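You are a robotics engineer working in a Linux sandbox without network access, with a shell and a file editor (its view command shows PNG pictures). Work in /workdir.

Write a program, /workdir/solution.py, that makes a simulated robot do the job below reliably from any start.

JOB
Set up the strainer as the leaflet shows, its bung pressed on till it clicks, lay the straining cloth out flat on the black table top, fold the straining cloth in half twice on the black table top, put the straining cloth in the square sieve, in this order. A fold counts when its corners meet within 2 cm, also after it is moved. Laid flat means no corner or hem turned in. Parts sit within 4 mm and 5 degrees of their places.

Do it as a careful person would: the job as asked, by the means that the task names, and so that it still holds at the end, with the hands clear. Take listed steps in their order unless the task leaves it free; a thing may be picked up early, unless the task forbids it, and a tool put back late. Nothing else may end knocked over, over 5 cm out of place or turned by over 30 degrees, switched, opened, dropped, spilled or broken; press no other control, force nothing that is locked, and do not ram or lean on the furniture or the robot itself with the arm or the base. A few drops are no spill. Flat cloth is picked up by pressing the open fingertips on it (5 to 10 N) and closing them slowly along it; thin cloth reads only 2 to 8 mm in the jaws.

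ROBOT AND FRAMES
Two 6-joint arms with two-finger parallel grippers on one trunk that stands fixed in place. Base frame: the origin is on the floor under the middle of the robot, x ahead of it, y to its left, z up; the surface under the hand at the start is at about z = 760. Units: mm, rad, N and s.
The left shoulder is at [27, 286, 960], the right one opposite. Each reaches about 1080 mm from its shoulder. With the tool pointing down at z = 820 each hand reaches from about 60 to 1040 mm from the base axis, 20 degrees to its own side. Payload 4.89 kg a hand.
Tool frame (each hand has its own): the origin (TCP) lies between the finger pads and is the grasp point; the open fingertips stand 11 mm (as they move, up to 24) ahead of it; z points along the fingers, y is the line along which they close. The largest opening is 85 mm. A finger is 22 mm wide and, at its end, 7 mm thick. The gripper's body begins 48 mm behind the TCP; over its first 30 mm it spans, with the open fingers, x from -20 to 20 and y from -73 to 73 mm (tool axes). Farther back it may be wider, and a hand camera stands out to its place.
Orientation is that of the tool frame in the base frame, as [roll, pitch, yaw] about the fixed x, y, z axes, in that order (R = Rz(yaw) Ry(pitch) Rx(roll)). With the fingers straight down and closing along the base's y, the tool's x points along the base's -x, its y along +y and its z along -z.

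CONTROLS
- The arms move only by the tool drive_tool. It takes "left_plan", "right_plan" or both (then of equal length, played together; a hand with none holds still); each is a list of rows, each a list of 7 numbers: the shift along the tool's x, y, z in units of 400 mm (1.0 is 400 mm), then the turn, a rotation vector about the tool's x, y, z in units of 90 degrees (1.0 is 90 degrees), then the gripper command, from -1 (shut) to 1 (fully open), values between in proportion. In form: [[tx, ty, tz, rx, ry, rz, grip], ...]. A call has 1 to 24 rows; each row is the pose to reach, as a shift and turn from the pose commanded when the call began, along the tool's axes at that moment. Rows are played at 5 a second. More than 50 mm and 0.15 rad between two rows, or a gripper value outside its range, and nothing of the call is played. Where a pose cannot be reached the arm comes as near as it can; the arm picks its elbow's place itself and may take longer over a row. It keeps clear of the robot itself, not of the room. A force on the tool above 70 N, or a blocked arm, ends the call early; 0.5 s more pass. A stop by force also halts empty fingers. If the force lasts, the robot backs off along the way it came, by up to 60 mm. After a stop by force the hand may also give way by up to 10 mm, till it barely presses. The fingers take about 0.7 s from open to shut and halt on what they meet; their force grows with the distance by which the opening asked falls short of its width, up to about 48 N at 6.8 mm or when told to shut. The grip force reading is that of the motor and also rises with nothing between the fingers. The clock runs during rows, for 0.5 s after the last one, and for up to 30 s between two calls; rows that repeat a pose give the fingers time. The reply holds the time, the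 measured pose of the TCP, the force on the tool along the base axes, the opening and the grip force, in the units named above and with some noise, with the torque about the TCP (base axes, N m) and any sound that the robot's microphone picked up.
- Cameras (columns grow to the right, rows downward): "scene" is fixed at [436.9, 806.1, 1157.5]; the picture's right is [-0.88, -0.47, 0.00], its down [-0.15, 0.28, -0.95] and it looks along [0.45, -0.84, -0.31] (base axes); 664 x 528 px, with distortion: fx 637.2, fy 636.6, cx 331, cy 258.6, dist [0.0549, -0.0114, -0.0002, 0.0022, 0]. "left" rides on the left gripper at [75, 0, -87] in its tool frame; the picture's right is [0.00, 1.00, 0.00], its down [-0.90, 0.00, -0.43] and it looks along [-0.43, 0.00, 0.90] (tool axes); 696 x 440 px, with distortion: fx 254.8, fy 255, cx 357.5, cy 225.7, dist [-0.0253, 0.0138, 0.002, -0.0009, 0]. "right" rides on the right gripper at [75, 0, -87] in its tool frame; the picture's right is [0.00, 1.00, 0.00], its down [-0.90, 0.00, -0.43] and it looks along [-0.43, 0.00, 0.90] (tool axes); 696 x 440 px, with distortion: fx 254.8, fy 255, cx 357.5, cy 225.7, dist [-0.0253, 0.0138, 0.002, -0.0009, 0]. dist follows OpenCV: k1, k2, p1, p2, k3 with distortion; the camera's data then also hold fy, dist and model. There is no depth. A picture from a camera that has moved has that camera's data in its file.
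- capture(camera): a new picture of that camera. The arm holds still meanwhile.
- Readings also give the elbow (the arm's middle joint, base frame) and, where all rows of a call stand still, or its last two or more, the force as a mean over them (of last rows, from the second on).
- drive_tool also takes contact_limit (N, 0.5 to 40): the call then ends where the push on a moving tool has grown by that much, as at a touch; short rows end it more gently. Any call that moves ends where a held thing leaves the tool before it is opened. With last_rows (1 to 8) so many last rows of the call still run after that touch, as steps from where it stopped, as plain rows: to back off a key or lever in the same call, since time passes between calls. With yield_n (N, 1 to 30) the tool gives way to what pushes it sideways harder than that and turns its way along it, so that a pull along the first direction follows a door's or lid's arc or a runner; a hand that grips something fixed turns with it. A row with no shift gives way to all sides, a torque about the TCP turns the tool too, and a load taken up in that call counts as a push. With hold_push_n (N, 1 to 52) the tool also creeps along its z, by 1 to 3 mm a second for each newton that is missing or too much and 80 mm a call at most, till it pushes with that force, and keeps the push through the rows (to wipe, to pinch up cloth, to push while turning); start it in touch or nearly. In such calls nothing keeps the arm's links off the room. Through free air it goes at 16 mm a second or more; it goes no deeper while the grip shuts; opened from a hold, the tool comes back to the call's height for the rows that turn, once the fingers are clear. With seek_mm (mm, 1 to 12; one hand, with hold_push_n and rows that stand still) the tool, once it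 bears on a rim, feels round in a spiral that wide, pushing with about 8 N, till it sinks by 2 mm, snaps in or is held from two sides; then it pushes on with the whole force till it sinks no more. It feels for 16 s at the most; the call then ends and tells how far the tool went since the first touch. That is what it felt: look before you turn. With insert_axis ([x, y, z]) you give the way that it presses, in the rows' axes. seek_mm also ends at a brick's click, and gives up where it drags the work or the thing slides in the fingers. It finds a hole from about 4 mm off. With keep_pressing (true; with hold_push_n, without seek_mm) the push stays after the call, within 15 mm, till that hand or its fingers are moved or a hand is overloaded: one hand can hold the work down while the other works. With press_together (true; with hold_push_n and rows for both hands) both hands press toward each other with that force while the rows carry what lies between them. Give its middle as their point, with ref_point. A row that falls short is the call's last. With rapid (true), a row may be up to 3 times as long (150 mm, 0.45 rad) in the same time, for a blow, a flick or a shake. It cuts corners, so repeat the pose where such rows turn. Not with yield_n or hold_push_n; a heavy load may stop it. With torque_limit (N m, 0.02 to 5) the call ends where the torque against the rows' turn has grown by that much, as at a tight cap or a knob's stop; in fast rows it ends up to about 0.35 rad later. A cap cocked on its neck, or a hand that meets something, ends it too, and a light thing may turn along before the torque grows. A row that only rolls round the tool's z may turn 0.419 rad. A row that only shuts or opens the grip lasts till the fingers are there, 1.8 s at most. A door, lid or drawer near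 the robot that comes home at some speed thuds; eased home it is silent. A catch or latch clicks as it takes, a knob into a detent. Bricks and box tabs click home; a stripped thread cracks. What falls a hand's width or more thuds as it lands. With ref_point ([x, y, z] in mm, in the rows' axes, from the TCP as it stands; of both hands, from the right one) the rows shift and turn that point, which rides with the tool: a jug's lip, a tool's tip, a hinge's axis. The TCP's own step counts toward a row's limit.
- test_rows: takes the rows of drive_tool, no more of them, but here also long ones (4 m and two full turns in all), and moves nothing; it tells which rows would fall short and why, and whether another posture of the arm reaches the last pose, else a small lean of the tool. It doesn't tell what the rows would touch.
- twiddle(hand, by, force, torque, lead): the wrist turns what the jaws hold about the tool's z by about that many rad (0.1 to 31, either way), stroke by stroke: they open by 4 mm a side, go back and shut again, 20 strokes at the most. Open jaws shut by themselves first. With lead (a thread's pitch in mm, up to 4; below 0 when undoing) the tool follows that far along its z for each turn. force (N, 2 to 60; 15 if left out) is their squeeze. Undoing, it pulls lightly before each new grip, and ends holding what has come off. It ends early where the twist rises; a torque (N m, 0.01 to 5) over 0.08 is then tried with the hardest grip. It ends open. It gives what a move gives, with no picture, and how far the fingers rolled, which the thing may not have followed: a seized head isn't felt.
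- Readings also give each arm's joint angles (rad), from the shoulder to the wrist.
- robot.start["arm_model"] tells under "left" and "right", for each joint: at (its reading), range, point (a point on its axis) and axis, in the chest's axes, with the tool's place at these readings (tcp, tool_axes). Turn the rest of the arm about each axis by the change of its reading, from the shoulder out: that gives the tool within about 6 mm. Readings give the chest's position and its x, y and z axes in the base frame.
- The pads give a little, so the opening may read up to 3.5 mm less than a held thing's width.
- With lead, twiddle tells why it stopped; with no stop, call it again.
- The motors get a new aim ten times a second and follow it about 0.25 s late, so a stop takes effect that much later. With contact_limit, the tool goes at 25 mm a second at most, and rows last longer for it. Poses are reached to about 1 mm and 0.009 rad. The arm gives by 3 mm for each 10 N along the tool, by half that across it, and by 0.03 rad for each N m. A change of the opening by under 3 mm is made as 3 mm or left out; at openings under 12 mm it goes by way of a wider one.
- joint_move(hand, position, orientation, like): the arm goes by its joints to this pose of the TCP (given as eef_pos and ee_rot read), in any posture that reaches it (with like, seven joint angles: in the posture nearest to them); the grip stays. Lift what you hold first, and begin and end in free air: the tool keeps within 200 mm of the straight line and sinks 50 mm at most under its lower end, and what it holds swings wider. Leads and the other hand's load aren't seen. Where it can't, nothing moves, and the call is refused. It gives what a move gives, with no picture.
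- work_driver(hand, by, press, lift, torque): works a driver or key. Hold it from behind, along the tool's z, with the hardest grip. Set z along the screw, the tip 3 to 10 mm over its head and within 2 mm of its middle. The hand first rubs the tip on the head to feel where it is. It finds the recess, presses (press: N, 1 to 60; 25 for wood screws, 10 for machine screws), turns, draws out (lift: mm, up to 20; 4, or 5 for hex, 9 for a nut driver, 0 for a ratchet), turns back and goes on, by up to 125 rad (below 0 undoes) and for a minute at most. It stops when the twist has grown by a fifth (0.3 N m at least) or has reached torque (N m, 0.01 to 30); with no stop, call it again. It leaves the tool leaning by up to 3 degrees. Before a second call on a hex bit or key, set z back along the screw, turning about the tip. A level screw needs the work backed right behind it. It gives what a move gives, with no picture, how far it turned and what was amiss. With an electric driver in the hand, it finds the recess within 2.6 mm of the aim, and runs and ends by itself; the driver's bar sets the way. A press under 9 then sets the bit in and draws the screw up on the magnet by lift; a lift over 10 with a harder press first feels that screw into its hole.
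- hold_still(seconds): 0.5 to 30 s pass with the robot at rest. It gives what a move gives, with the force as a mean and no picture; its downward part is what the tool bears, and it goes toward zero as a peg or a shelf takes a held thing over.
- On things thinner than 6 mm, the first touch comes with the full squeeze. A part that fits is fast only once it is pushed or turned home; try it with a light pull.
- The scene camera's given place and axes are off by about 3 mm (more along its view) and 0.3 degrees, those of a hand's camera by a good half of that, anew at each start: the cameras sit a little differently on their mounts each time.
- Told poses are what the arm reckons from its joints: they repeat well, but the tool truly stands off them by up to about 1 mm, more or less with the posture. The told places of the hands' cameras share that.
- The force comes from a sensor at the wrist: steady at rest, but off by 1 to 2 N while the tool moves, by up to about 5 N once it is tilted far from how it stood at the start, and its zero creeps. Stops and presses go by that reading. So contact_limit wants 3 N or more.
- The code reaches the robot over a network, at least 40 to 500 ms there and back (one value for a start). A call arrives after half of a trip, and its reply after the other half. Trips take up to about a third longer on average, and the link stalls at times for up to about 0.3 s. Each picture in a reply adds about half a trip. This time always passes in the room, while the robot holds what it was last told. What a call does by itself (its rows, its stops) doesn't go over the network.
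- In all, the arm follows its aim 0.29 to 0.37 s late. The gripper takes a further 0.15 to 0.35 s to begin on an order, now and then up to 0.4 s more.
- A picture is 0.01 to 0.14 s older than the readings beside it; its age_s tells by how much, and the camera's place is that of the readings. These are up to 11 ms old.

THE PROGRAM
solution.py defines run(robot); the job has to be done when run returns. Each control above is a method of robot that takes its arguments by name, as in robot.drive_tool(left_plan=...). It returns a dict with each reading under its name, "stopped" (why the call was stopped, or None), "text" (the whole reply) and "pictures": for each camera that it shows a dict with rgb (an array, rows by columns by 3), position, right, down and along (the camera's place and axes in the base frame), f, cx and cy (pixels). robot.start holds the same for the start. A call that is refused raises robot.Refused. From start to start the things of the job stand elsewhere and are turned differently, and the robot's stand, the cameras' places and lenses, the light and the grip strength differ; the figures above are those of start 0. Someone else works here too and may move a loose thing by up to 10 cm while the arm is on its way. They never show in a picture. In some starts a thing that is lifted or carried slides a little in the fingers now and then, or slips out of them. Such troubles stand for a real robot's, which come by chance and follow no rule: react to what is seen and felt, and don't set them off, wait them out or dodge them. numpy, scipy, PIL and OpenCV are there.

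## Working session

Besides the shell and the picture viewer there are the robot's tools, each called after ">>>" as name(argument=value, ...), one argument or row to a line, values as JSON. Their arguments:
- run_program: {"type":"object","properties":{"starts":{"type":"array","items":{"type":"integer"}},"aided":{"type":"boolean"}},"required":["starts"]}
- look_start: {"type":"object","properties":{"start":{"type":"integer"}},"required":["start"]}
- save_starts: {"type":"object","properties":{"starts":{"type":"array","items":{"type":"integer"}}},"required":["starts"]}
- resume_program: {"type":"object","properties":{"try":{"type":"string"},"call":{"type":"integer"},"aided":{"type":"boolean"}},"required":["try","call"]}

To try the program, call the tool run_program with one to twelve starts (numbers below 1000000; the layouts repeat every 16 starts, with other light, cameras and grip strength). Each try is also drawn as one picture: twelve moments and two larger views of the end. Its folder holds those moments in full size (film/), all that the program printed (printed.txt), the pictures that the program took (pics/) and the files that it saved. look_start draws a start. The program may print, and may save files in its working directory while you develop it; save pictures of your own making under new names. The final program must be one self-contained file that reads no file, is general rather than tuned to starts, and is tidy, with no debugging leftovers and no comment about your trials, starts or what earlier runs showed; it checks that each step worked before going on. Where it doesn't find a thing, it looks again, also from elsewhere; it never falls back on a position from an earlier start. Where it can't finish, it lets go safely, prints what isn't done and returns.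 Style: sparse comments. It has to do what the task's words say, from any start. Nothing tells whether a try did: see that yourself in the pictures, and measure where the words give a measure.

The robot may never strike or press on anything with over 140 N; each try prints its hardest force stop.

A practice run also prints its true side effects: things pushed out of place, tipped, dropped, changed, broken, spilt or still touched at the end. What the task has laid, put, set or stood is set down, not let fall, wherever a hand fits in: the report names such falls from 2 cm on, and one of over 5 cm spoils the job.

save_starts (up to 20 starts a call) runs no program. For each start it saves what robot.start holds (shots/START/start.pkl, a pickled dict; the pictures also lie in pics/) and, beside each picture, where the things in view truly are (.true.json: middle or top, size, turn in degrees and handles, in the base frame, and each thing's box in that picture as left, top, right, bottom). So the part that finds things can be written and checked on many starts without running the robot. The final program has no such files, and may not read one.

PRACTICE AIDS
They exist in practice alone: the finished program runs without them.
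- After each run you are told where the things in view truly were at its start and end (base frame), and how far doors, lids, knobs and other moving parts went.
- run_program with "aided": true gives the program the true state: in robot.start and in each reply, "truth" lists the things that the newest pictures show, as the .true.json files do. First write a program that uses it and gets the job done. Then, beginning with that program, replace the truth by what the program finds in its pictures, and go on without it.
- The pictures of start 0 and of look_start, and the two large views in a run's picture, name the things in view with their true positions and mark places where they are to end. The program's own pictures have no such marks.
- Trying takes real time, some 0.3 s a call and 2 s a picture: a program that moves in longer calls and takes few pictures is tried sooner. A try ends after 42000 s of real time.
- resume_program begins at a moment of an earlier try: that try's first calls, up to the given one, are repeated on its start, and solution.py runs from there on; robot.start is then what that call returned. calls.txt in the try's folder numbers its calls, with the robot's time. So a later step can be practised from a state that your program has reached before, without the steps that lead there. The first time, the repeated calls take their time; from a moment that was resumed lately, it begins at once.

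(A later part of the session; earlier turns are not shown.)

View /workdir/tmp/a.png

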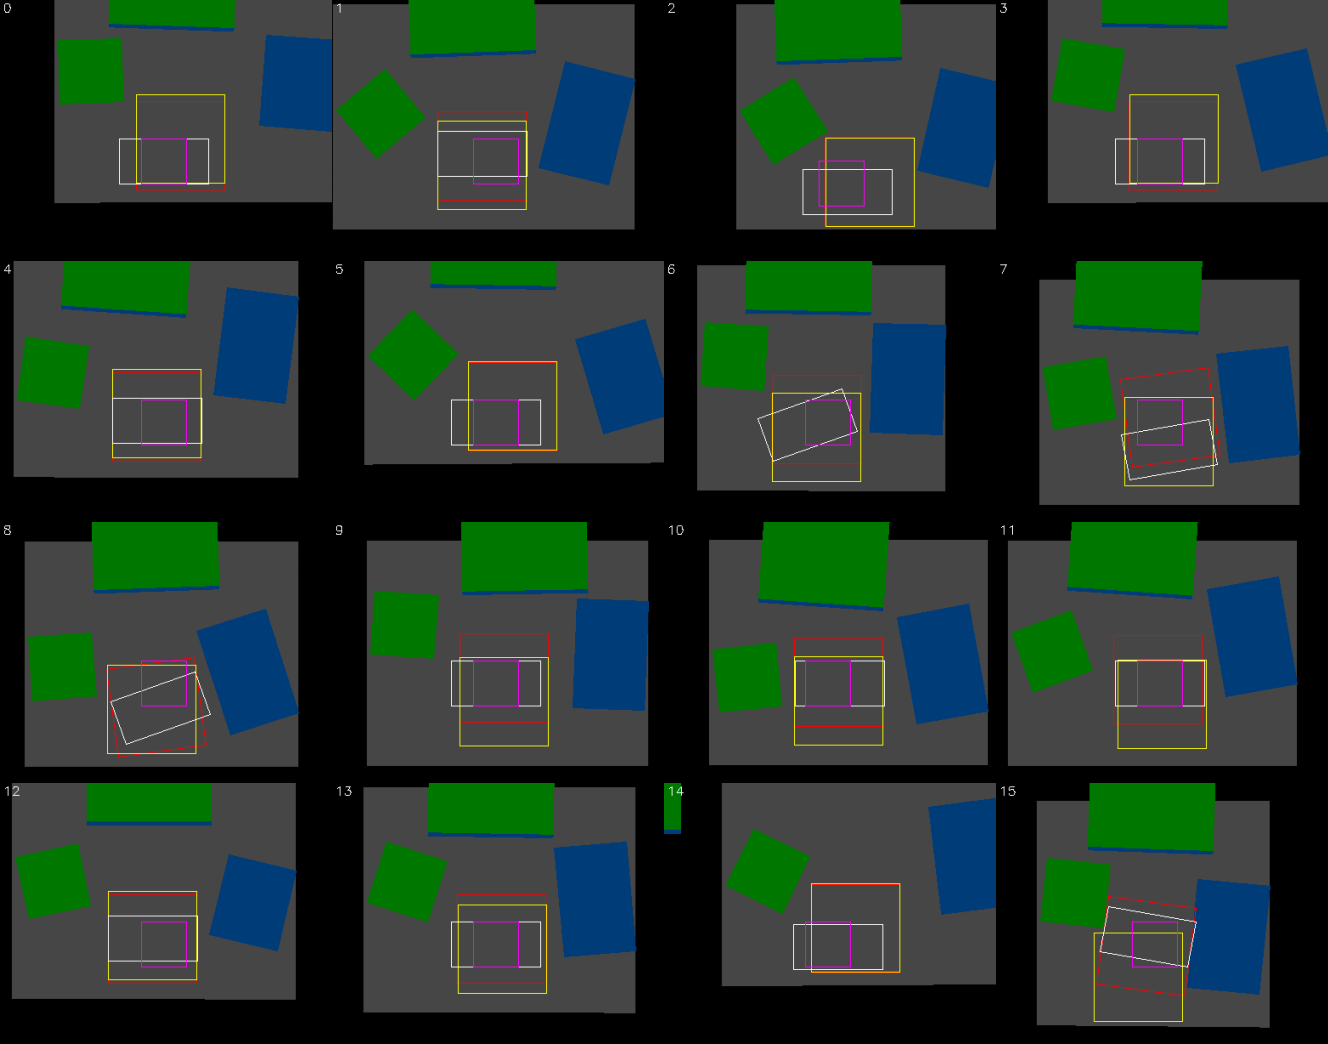

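```bash
cd /workdir; ls; ls dev; wc -l dev/*.py
```

```text
__pycache__
dev
pics
runs
shots
solution.py
start0
tmp
a_head.py
b_view.py
base0.py
c_parts.py
cam0.py
chain.py
d_table.py
e_arms.py
exp1.py
f_strainer.py
final.py
free.py
g_outline.py
h_cloth.py
hang.py
lg
lg2
m1.py
m10.py
m11.py
m12.py
m13.py
m14.py
m15.py
m16.py
m17.py
m18.py
m2.py
m3.py
m4.py
m5.py
m6.py
m7.py
m8.py
m9.py
mk.sh
mont.py
old_exp0.py
py
show
st.py
stdata.py
t.py
v1.py
v2.py
v3.py
x.py
y_run.py
z_dev.py
    99 dev/a_head.py
   193 dev/b_view.py
    81 dev/base0.py
   283 dev/c_parts.py
    36 dev/cam0.py
    32 dev/chain.py
   119 dev/d_table.py
   237 dev/e_arms.py
   154 dev/exp1.py
   727 dev/f_strainer.py
     5 dev/final.py
    21 dev/free.py
   119 dev/g_outline.py
   584 dev/h_cloth.py
    28 dev/hang.py
     4 dev/m1.py
    16 dev/m10.py
    39 dev/m11.py
    16 dev/m12.py
    36 dev/m13.py
     8 dev/m14.py
    29 dev/m15.py
    24 dev/m16.py
    27 dev/m17.py
    14 dev/m18.py
    13 dev/m2.py
    24 dev/m3.py
    45 dev/m4.py
    39 dev/m5.py
    18 dev/m6.py
    22 dev/m7.py
     2 dev/m8.py
     7 dev/m9.py
    15 dev/mont.py
    53 dev/old_exp0.py
    26 dev/st.py
    12 dev/stdata.py
   134 dev/t.py
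     1 dev/v1.py
     1 dev/v2.py
     1 dev/v3.py
     8 dev/x.py
    15 dev/y_run.py
    78 dev/z_dev.py
  3445 total
```

```bash
cd /workdir; cat dev/a_head.py dev/b_view.py dev/d_table.py
```

```text
"""Sets up the strainer, then spreads the straining cloth, folds it twice and puts it in the sieve."""
import itertools
from contextlib import suppress
from dataclasses import dataclass

import cv2
import numpy as np
from scipy import ndimage
from scipy.optimize import least_squares
from scipy.spatial.transform import Rotation

TABLE, TABLE_DEPTH = 760.0, 800.0
HANDS = ("left", "right")
OTHER = {"left": "right", "right": "left"}
UP = np.array([0.0, 0.0, 1.0])
ARM_GAP, BODY_CLEAR = 30.0, 272.0
CAMERA_AT = np.array([75.0, 0.0, -87.0])
CAMERA_AXES = np.array([[0.0, 1.0, 0.0], [-0.9026, 0.0, -0.4305], [-0.4305, 0.0, 0.9026]])

PAN_SIDE, PAN_HEIGHT = 221.0, 60.0
NOTCHES, NOTCH_WIDTH, NOTCH_FLOOR = (-70.0, 0.0, 70.0), 13.4, 38.0
NIPPLE_TOP = 19.0
BAR_LENGTH, BAR_WIDTH, BAR_HEIGHT, HEAD_LENGTH, HEAD_WIDTH = 241.0, 11.0, 10.5, 8.0, 20.0
SIEVE_SIDE, SIEVE_HEIGHT, SIEVE_WALL, SIEVE_BITE = 208.0, 36.0, 4.0, 20.0
CLOTH_SIDE, CLOTH_HEAP, CLOTH_ROUNDS = 312.0, 75.0, 45
BUNG_SIZE, BUNG_SEAT = 24.0, 18.5
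BOARD_HEIGHT, RAIL_HEIGHT = 8.0, 16.0
BAR_ON_RAILS = TABLE + RAIL_HEIGHT + BAR_HEIGHT / 2


class GiveUp(Exception):
    """The job can't go on."""


class Mishap(Exception):
    """A step went wrong; it may be tried again after a new look."""


class PanMoved(Mishap):
    pass


class Slipped(Mishap):
    pass


# ---------------------------------------------------------------- geometry

def wrap(a, period=2 * np.pi):
    return (a + period / 2) % period - period / 2


def unit(v):
    return np.asarray(v, float) / max(np.linalg.norm(v), 1e-9)


def norm(v):
    return float(np.linalg.norm(v))


def bearing(v):
    return float(np.arctan2(v[1], v[0]))


def toward(a):
    return np.array([np.cos(a), np.sin(a), 0.0])


def at(xy, z):
    return np.array([xy[0], xy[1], z], float)


def turn(rotvec):
    return Rotation.from_rotvec(rotvec).as_matrix()


def down(heading=0.0, lean=0.0, roll=0.0):
    """Fingers down with the camera behind them as seen along the heading.

    lean points the fingers along the heading, roll points them to its left."""
    return turn(UP * heading) @ turn([roll, 0, 0]) @ turn([0, -lean, 0]) @ np.diag([-1.0, 1.0, -1.0])


def heading_of(R):
    return bearing(R[:, 1]) - np.pi / 2


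def tip_length(opening):
    return float(np.interp(opening, [0, 20, 40, 60, 85], [24.2, 24.2, 22.7, 19.0, 11.0]))


def square(centre, yaw, side, other=None):
    half = np.array([[1, 1], [-1, 1], [-1, -1], [1, -1]]) * [side / 2, (other or side) / 2]
    return np.asarray(centre, float)[:2] + half @ turn(UP * yaw)[:2, :2].T


def box_corners(x, y, z):
    return np.array([[a, b, c] for a in x for b in y for c in z], float)


# ---------------------------------------------------------------- pictures

class View:
    """A picture, its camera, and the pixels that the gripper doesn't hide."""

    def __init__(self, pic, opening=None, mount=None):
        self.rgb = np.ascontiguousarray(pic["rgb"])
        u, _, vt = np.linalg.svd(np.array([pic["right"], pic["down"], pic["along"]], float))
        self.told = np.array(pic["position"], float), u @ vt
        self.K = np.array([[pic["f"], 0, pic["cx"]], [0, pic.get("fy", pic["f"]), pic["cy"]], [0, 0, 1.0]])
        self.dist = np.array(pic.get("dist", np.zeros(5)), float)
        self.remount(np.zeros(6) if mount is None else mount)
        self.clear = np.full(self.rgb.shape[:2], 255, np.uint8)
        self.clear[:3] = self.clear[-3:] = self.clear[:, :3] = self.clear[:, -3:] = 0
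        if opening is not None:
            self.tool = self.told[1].T @ CAMERA_AXES
            self.tcp = self.told[0] - self.tool @ CAMERA_AT
            self.hide_gripper(opening)
        self.colour = self.balanced()
        self.grey = self.colour.mean(2)

    def remount(self, mount):
        """Applies the camera's mounting error: a shift and a turn in its own axes."""
        pos, axes = self.told
        self.pos, self.axes = pos + mount[:3] @ axes, turn(mount[3:]) @ axes

    def hide(self, points, margin=9):
        hull = cv2.convexHull(np.clip(self.project(points), -2000, 2000).astype(np.int32))
        cv2.fillConvexPoly(self.clear, hull, 0)
        cv2.polylines(self.clear, [hull], True, 0, 2 * margin)

    def hide_gripper(self, opening):
        w, tip = opening / 2, tip_length(opening)
        for s in (-1, 1):
            pad = box_corners((-11, 11), (s * w, s * (w + 8)), (tip, tip - 38))
            back = box_corners((-13, 13), (s * (w + 2), s * (w + 18)), (tip - 22, tip - 48))
            joint = box_corners((-18, 18), (s * (w + 2), s * (w + 34)), (tip - 44, tip - 52))
            root = box_corners((-18, 18), (s * 10, s * 68), (-78,))
            for part in (pad, back, np.vstack([joint, root])):
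                self.hide(self.tcp + part @ self.tool.T)
        self.hide(self.tcp + box_corners((-30, 25), (-30, 30), (-66, -90)) @ self.tool.T)
        if opening < 30:
            self.hide(self.tcp + box_corners((-18, 18), (-20, 20), (-26, -60)) @ self.tool.T)

    def balanced(self):
        """The picture with the table's grey made neutral."""
        img = self.rgb.astype(np.float32)
        px = cv2.blur(img, (5, 5))[::4, ::4][self.clear[::4, ::4] > 0] + 1
        ratio = np.log(px / px.mean(1, keepdims=True))
        level = px.mean(1)
        plain = (np.ptp(ratio, axis=1) < 0.45) & (level > 25) & (level < np.percentile(level, 70))
        cast = np.median(ratio[plain], axis=0) if plain.sum() > 50 else np.zeros(3)
        return img * np.exp(-cast).astype(np.float32)

    def project(self, points):
        c = (np.asarray(points, float) - self.pos) @ self.axes.T
        depth = np.maximum(c[..., 2], 1e-3)
        x, y = np.clip(c[..., 0] / depth, -4, 4), np.clip(c[..., 1] / depth, -4, 4)
        k1, k2, p1, p2, k3 = self.dist
        r2 = np.minimum(x * x + y * y, 3.2)
        gain = 1 + r2 * (k1 + r2 * (k2 + r2 * k3))
        u = x * gain + 2 * p1 * x * y + p2 * (r2 + 2 * x * x)
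        v = y * gain + p1 * (r2 + 2 * y * y) + 2 * p2 * x * y
        return np.stack([self.K[0, 0] * u + self.K[0, 2], self.K[1, 1] * v + self.K[1, 2]], -1)

    def rays(self, px):
        px = np.asarray(px, float)
        flat = cv2.undistortPoints(px.reshape(-1, 1, 2), self.K, self.dist).reshape(-1, 2)
        d = np.c_[flat, np.ones(len(flat))] @ self.axes
        return (d / np.linalg.norm(d, axis=1, keepdims=True)).reshape(*px.shape[:-1], 3)

    def on_plane(self, px, z):
        d = self.rays(px)
        return self.pos + d * ((z - self.pos[2]) / np.minimum(d[..., 2:], -1e-3))

    def pick(self, image, px):
        px = np.asarray(px, np.float32)
        flat = px if px.ndim == 3 else px.reshape(1, -1, 2)
        out = cv2.remap(image, flat[..., 0], flat[..., 1], cv2.INTER_LINEAR)
        return out if px.ndim == 3 else out[0]

    def sample(self, image, points):
        return self.pick(image, self.project(points))

    def sees(self, points):
        return self.sample(self.clear, points) > 250

    def tint(self, channel):
        """How far one colour stands above the other two, as a share of the brightness."""
        img = cv2.GaussianBlur(self.colour, (0, 0), 0.7)
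        return (img[..., channel] - np.delete(img, channel, 2).max(2)) / (img.max(2) + 15)


class Grid:
    """A raster over the table: rows run along x, columns along y."""

    def __init__(self, low, high, step):
        self.low, self.step = np.array(low[:2], float), step
        self.shape = tuple(int(n) for n in np.ceil((np.array(high[:2]) - self.low) / step))
        self.xy = self.low + step * np.stack(np.indices(self.shape), -1)

    def plane(self, z):
        return np.dstack([self.xy, np.full(self.shape, z)])

    def cell(self, xy):
        return (np.asarray(xy, float)[..., :2] - self.low) / self.step

    def place(self, cell):
        return self.low + self.step * np.asarray(cell, float)

    def value(self, image, xy, outside=0):
        cells = np.moveaxis(np.atleast_2d(self.cell(xy)), -1, 0)
        return ndimage.map_coordinates(image, cells, order=0, cval=outside)

    def polygon(self, corners):
        mask = np.zeros(self.shape, np.uint8)
        cv2.fillPoly(mask, [np.round(self.cell(corners)[:, ::-1] * 16).astype(np.int32)], 1, shift=4)
        return mask > 0


def blobs(mask, least):
    """The mask's connected parts of at least so many pixels, the largest first."""
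    count, labels, stats, _ = cv2.connectedComponentsWithStats(mask.astype(np.uint8))
    order = sorted(range(1, count), key=lambda i: -stats[i, cv2.CC_STAT_AREA])
    return [labels == i for i in order if stats[i, cv2.CC_STAT_AREA] >= least]


def disc(radius):
    return cv2.getStructuringElement(cv2.MORPH_ELLIPSE, (2 * int(radius) + 1,) * 2)


def morph(mask, how, radius):
    return cv2.morphologyEx(mask.astype(np.uint8), how, disc(radius)) > 0


def find_edges(view, image, points, outward, reach):
    """For outline points: where the image falls off most steeply going outward, within reach pixels."""
    px = view.project(points)
    normal = view.project(points + outward) - px
    along = view.project(points + np.cross(UP, outward)) - px
    along /= np.linalg.norm(along, axis=1, keepdims=True) + 1e-9
    normal -= along * (normal * along).sum(1, keepdims=True)
    normal /= np.linalg.norm(normal, axis=1, keepdims=True) + 1e-9
    steps = np.arange(-reach - 1, reach + 1.01, 0.25)
    line = px[:, None] + steps[:, None] * normal[:, None]
    profile = sum(view.pick(image, line + k * along[:, None]) for k in (-1.5, -0.5, 0.5, 1.5)) / 4
    fall = -ndimage.gaussian_filter1d(profile, 2.5, axis=1, order=1, mode="nearest") * 4
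    best = 4 + np.argmax(fall[:, 4:-4] * (1 - 0.4 * (steps[4:-4] / reach) ** 2), axis=1)
    rows = np.arange(len(px))
    for _ in range(3):
        best = np.clip(best + np.argmax([fall[rows, best + k] for k in (-1, 0, 1)], axis=0) - 1, 1, len(steps) - 2)
    a, b, c = (fall[rows, best + k] for k in (-1, 0, 1))
    offset = steps[best] + 0.25 * np.clip(0.5 * (a - c) / np.minimum(a - 2 * b + c, -1e-9), -1, 1)
    seen = view.pick(view.clear, line).min(1) > 250
    return px + offset[:, None] * normal, normal, np.where(seen, b, np.nan)


def fit_outline(views, images, outline, start, spread, least, reaches, mount=None):
    """Fits outline(pose, view) -> (points, outward) to the pictures; with mount, the camera's place too.

    Returns the pose, the mount, and the share of the visible outline that lies on an edge."""
    n = len(start)
    # The last unknown is the number of pixels by which blur widens the outline.
    prior = np.r_[start, [] if mount is None else np.zeros(6), 0.0]
    spread = np.r_[spread, [] if mount is None else [2.5, 2.5, 4.0, 0.004, 0.004, 0.004], 0.4]
    x, share = np.r_[start, [] if mount is None else mount, 0.0], 0.0

    def misses(x):
        out = []
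        for view, (px, normal, use) in zip(views, found):
            if mount is not None:
                view.remount(x[n:-1])
            out.append(((view.project(outline(x[:n], view)[0][use]) - px[use]) * normal[use]).sum(1))
        return np.concatenate(out) + x[-1]

    def cost(x):
        r = misses(x) / scale
        return np.r_[0.5 * np.sign(r) * np.sqrt(np.log1p(r * r)), (x - prior) / spread]

    for reach in reaches:
        found, visible = [], 0
        for view, image in zip(views, images):
            px, normal, strength = find_edges(view, image, *outline(x[:n], view), reach)
            found.append((px, normal, np.nan_to_num(strength) > least))
            visible += np.isfinite(strength).sum()
        if sum(use.sum() for _, _, use in found) < 15:
            return x[:n], x[n:-1], 0.0
        scale = max(0.3, reach / 6)
        x = least_squares(cost, x, x_scale=spread, max_nfev=25).x
        share = (np.abs(misses(x)) < 1.0).sum() / visible
    _S["grow"] = x[-1]
    return x[:n], x[n:-1], share

# ---------------------------------------------------------------- the table

class Table:
    """What stands where on the table, as a map of heights."""

    def __init__(self):
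        self.grid = Grid((150, -800), (1250, 850), 3.0)
        self.top = np.zeros(self.grid.shape, bool)
        self.edge, self.things = 0.0, {}
        self.leaflet = np.zeros(self.grid.shape)

    def mark(self, name, corners, height):
        self.things[name] = self.grid.polygon(corners), height

    def heights(self, without=(), margin=0.0):
        out = self.leaflet.copy()
        for name, (mask, height) in self.things.items():
            if name not in without:
                out = np.maximum(out, mask * height)
        if margin:
            out = cv2.dilate(out, disc(np.ceil(margin / self.grid.step)))
        return TABLE + out

    def bare(self, without=()):
        return self.top & (self.heights(without) <= TABLE)

    def room(self, without=()):
        """The distance from each cell to the nearest thing or edge."""
        return ndimage.distance_transform_edt(np.pad(self.bare(without), 1))[1:-1, 1:-1] * self.grid.step

    def zone(self, view, without=()):
        """The pixels in which only the table top, the cloth or the things named can show."""
        rows, cols = np.indices(view.grey.shape)
        px = np.dstack([cols, rows])[::2, ::2].astype(float)
        heights = self.heights(("cloth", *without), 6.0)
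        ok = self.grid.value(morph(self.top, cv2.MORPH_ERODE, 1), view.on_plane(px, TABLE))
        for z in TABLE + np.array([0.5, 20, 40, 60, 84]):
            ok &= self.grid.value(heights, view.on_plane(px, z), 0) < z
        return cv2.resize(ok.astype(np.uint8), view.grey.shape[::-1], interpolation=cv2.INTER_NEAREST) > 0

    def find_top(self, views):
        """The top ends toward the robot where the floor begins to show."""
        grid = self.grid
        floor = []
        for v in views:
            c = cv2.GaussianBlur(v.colour, (0, 0), 1.0)
            floor.append(((c[..., 0] - c[..., 2]) / (c.mean(2) + 10) > 0.17) & (v.tint(0) < 0.25))
        shows = np.zeros(grid.shape, bool)
        for v, mask in zip(views, floor):
            shows |= common_mask([v], [mask], grid, TABLE)
        shows = morph(shows, cv2.MORPH_OPEN, 2)
        x, y = grid.xy[:, 0, 0], grid.xy[0, :, 1]
        middle = np.abs(y - 50) < 400
        rows = np.flatnonzero((shows[:, middle].mean(1) > 0.3) & (x < 560))
        if not len(rows):
            return False
        band = np.abs(x - x[rows[-1]]) < 40
        ends = [(y[j], x[np.flatnonzero(shows[:, j] & band)[-1]]) for j in np.flatnonzero(middle)
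                if (shows[:, j] & band).any()]
        ends = np.array(ends)
        line = least_squares(lambda k: k[0] + k[1] * ends[:, 0] - ends[:, 1], [x[rows[-1]], 0], loss="cauchy", f_scale=3).x
        self.top = grid.xy[..., 0] > line[0] + line[1] * grid.xy[..., 1] + 4
        self.top &= grid.xy[..., 0] < line[0] + TABLE_DEPTH
        self.edge = line[0]
        return True

    def trim_top(self):
        """Sideways, only the stretch that things stand on is known to be table."""
        y = self.grid.xy[..., 1]
        taken = y[self.things["board"][0] | self.things["pan"][0]]
        self.top &= (y > taken.min()) & (y < taken.max() + 15)

    def find_board(self, views):
        grid = self.grid
        masks = [np.maximum(v.tint(2), v.tint(1)) > 0.1 for v in views]
        plane = grid.plane(TABLE + BOARD_HEIGHT)
        votes = sum((v.sample(v.tint(2), plane) > 0.12) * v.sees(plane) * 1.0 for v in views)
        blue = (votes > 0) & common_mask(views, [morph(m, cv2.MORPH_CLOSE, 8) for m in masks], grid, plane[0, 0, 2], 1)
        blue = morph(morph(blue & (grid.xy[..., 0] > grid.xy[self.top][:, 0].min()), cv2.MORPH_OPEN, 2), cv2.MORPH_CLOSE, 6)
        found = blobs(blue, 25000 / grid.step ** 2)
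        if not found:
            return False
        self.mark("board", cv2.boxPoints(cv2.minAreaRect(grid.xy[found[0]].astype(np.float32))), RAIL_HEIGHT)
        return True

    def find_leaflet(self, views):
        """The leaflet's foot is the long straight step from the dark table to white paper."""
        grid = self.grid
        plane = grid.plane(TABLE + 2)
        total, count = np.zeros(grid.shape, np.float32), np.zeros(grid.shape, np.float32)
        for v in views:
            level = np.log(v.sample(whiteness(v), plane) + 20)
            seen = morph(v.sees(plane), cv2.MORPH_ERODE, 3)
            total += np.clip(np.roll(level, -2, 0) - np.roll(level, 2, 0), 0, 0.7) * seen
            count += seen
        step = total / np.maximum(count, 1) * (grid.xy[..., 0] < grid.xy[self.top][:, 0].max() - 60)
        step *= grid.xy[..., 0] > 560
        best = (0.3, None, 0.0)
        for yaw in np.radians(np.arange(-20, 21, 1.0)):
            kernel = np.zeros((151, 151), np.float32)
            ends = 75 + np.outer([-1, 1], toward(yaw + np.pi / 2)[:2]) * 210 / grid.step
            cv2.line(kernel, *(tuple(int(round(16 * c)) for c in e[::-1]) for e in ends), 1.0, 1, shift=4)
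            score = cv2.filter2D(step.astype(np.float32), -1, kernel / kernel.sum()) * (np.abs(grid.xy[..., 1] - 70) < 280)
            cell = np.unravel_index(np.argmax(score), grid.shape)
            if score[cell] > best[0]:
                best = score[cell], grid.place(cell), yaw
        if best[1] is None:
            return False
        behind, aside = np.moveaxis((grid.xy - best[1]) @ turn(UP * best[2])[:2, :2], -1, 0)
        self.leaflet = np.clip(behind * 2.0 + 12, 0, 270) * ((behind > -4) & (np.abs(aside) < 222))
        return True

    def cloth_in(self, views):
        """The cloth's footprint on the map, or None."""
        masks = [cloth_mask(v, self.zone(v)) for v in views]
        found = blobs(morph(common_mask(views, masks, self.grid, TABLE + 4, 1), cv2.MORPH_OPEN, 1), 8000 / self.grid.step ** 2)
        return found[0] if found else None
```

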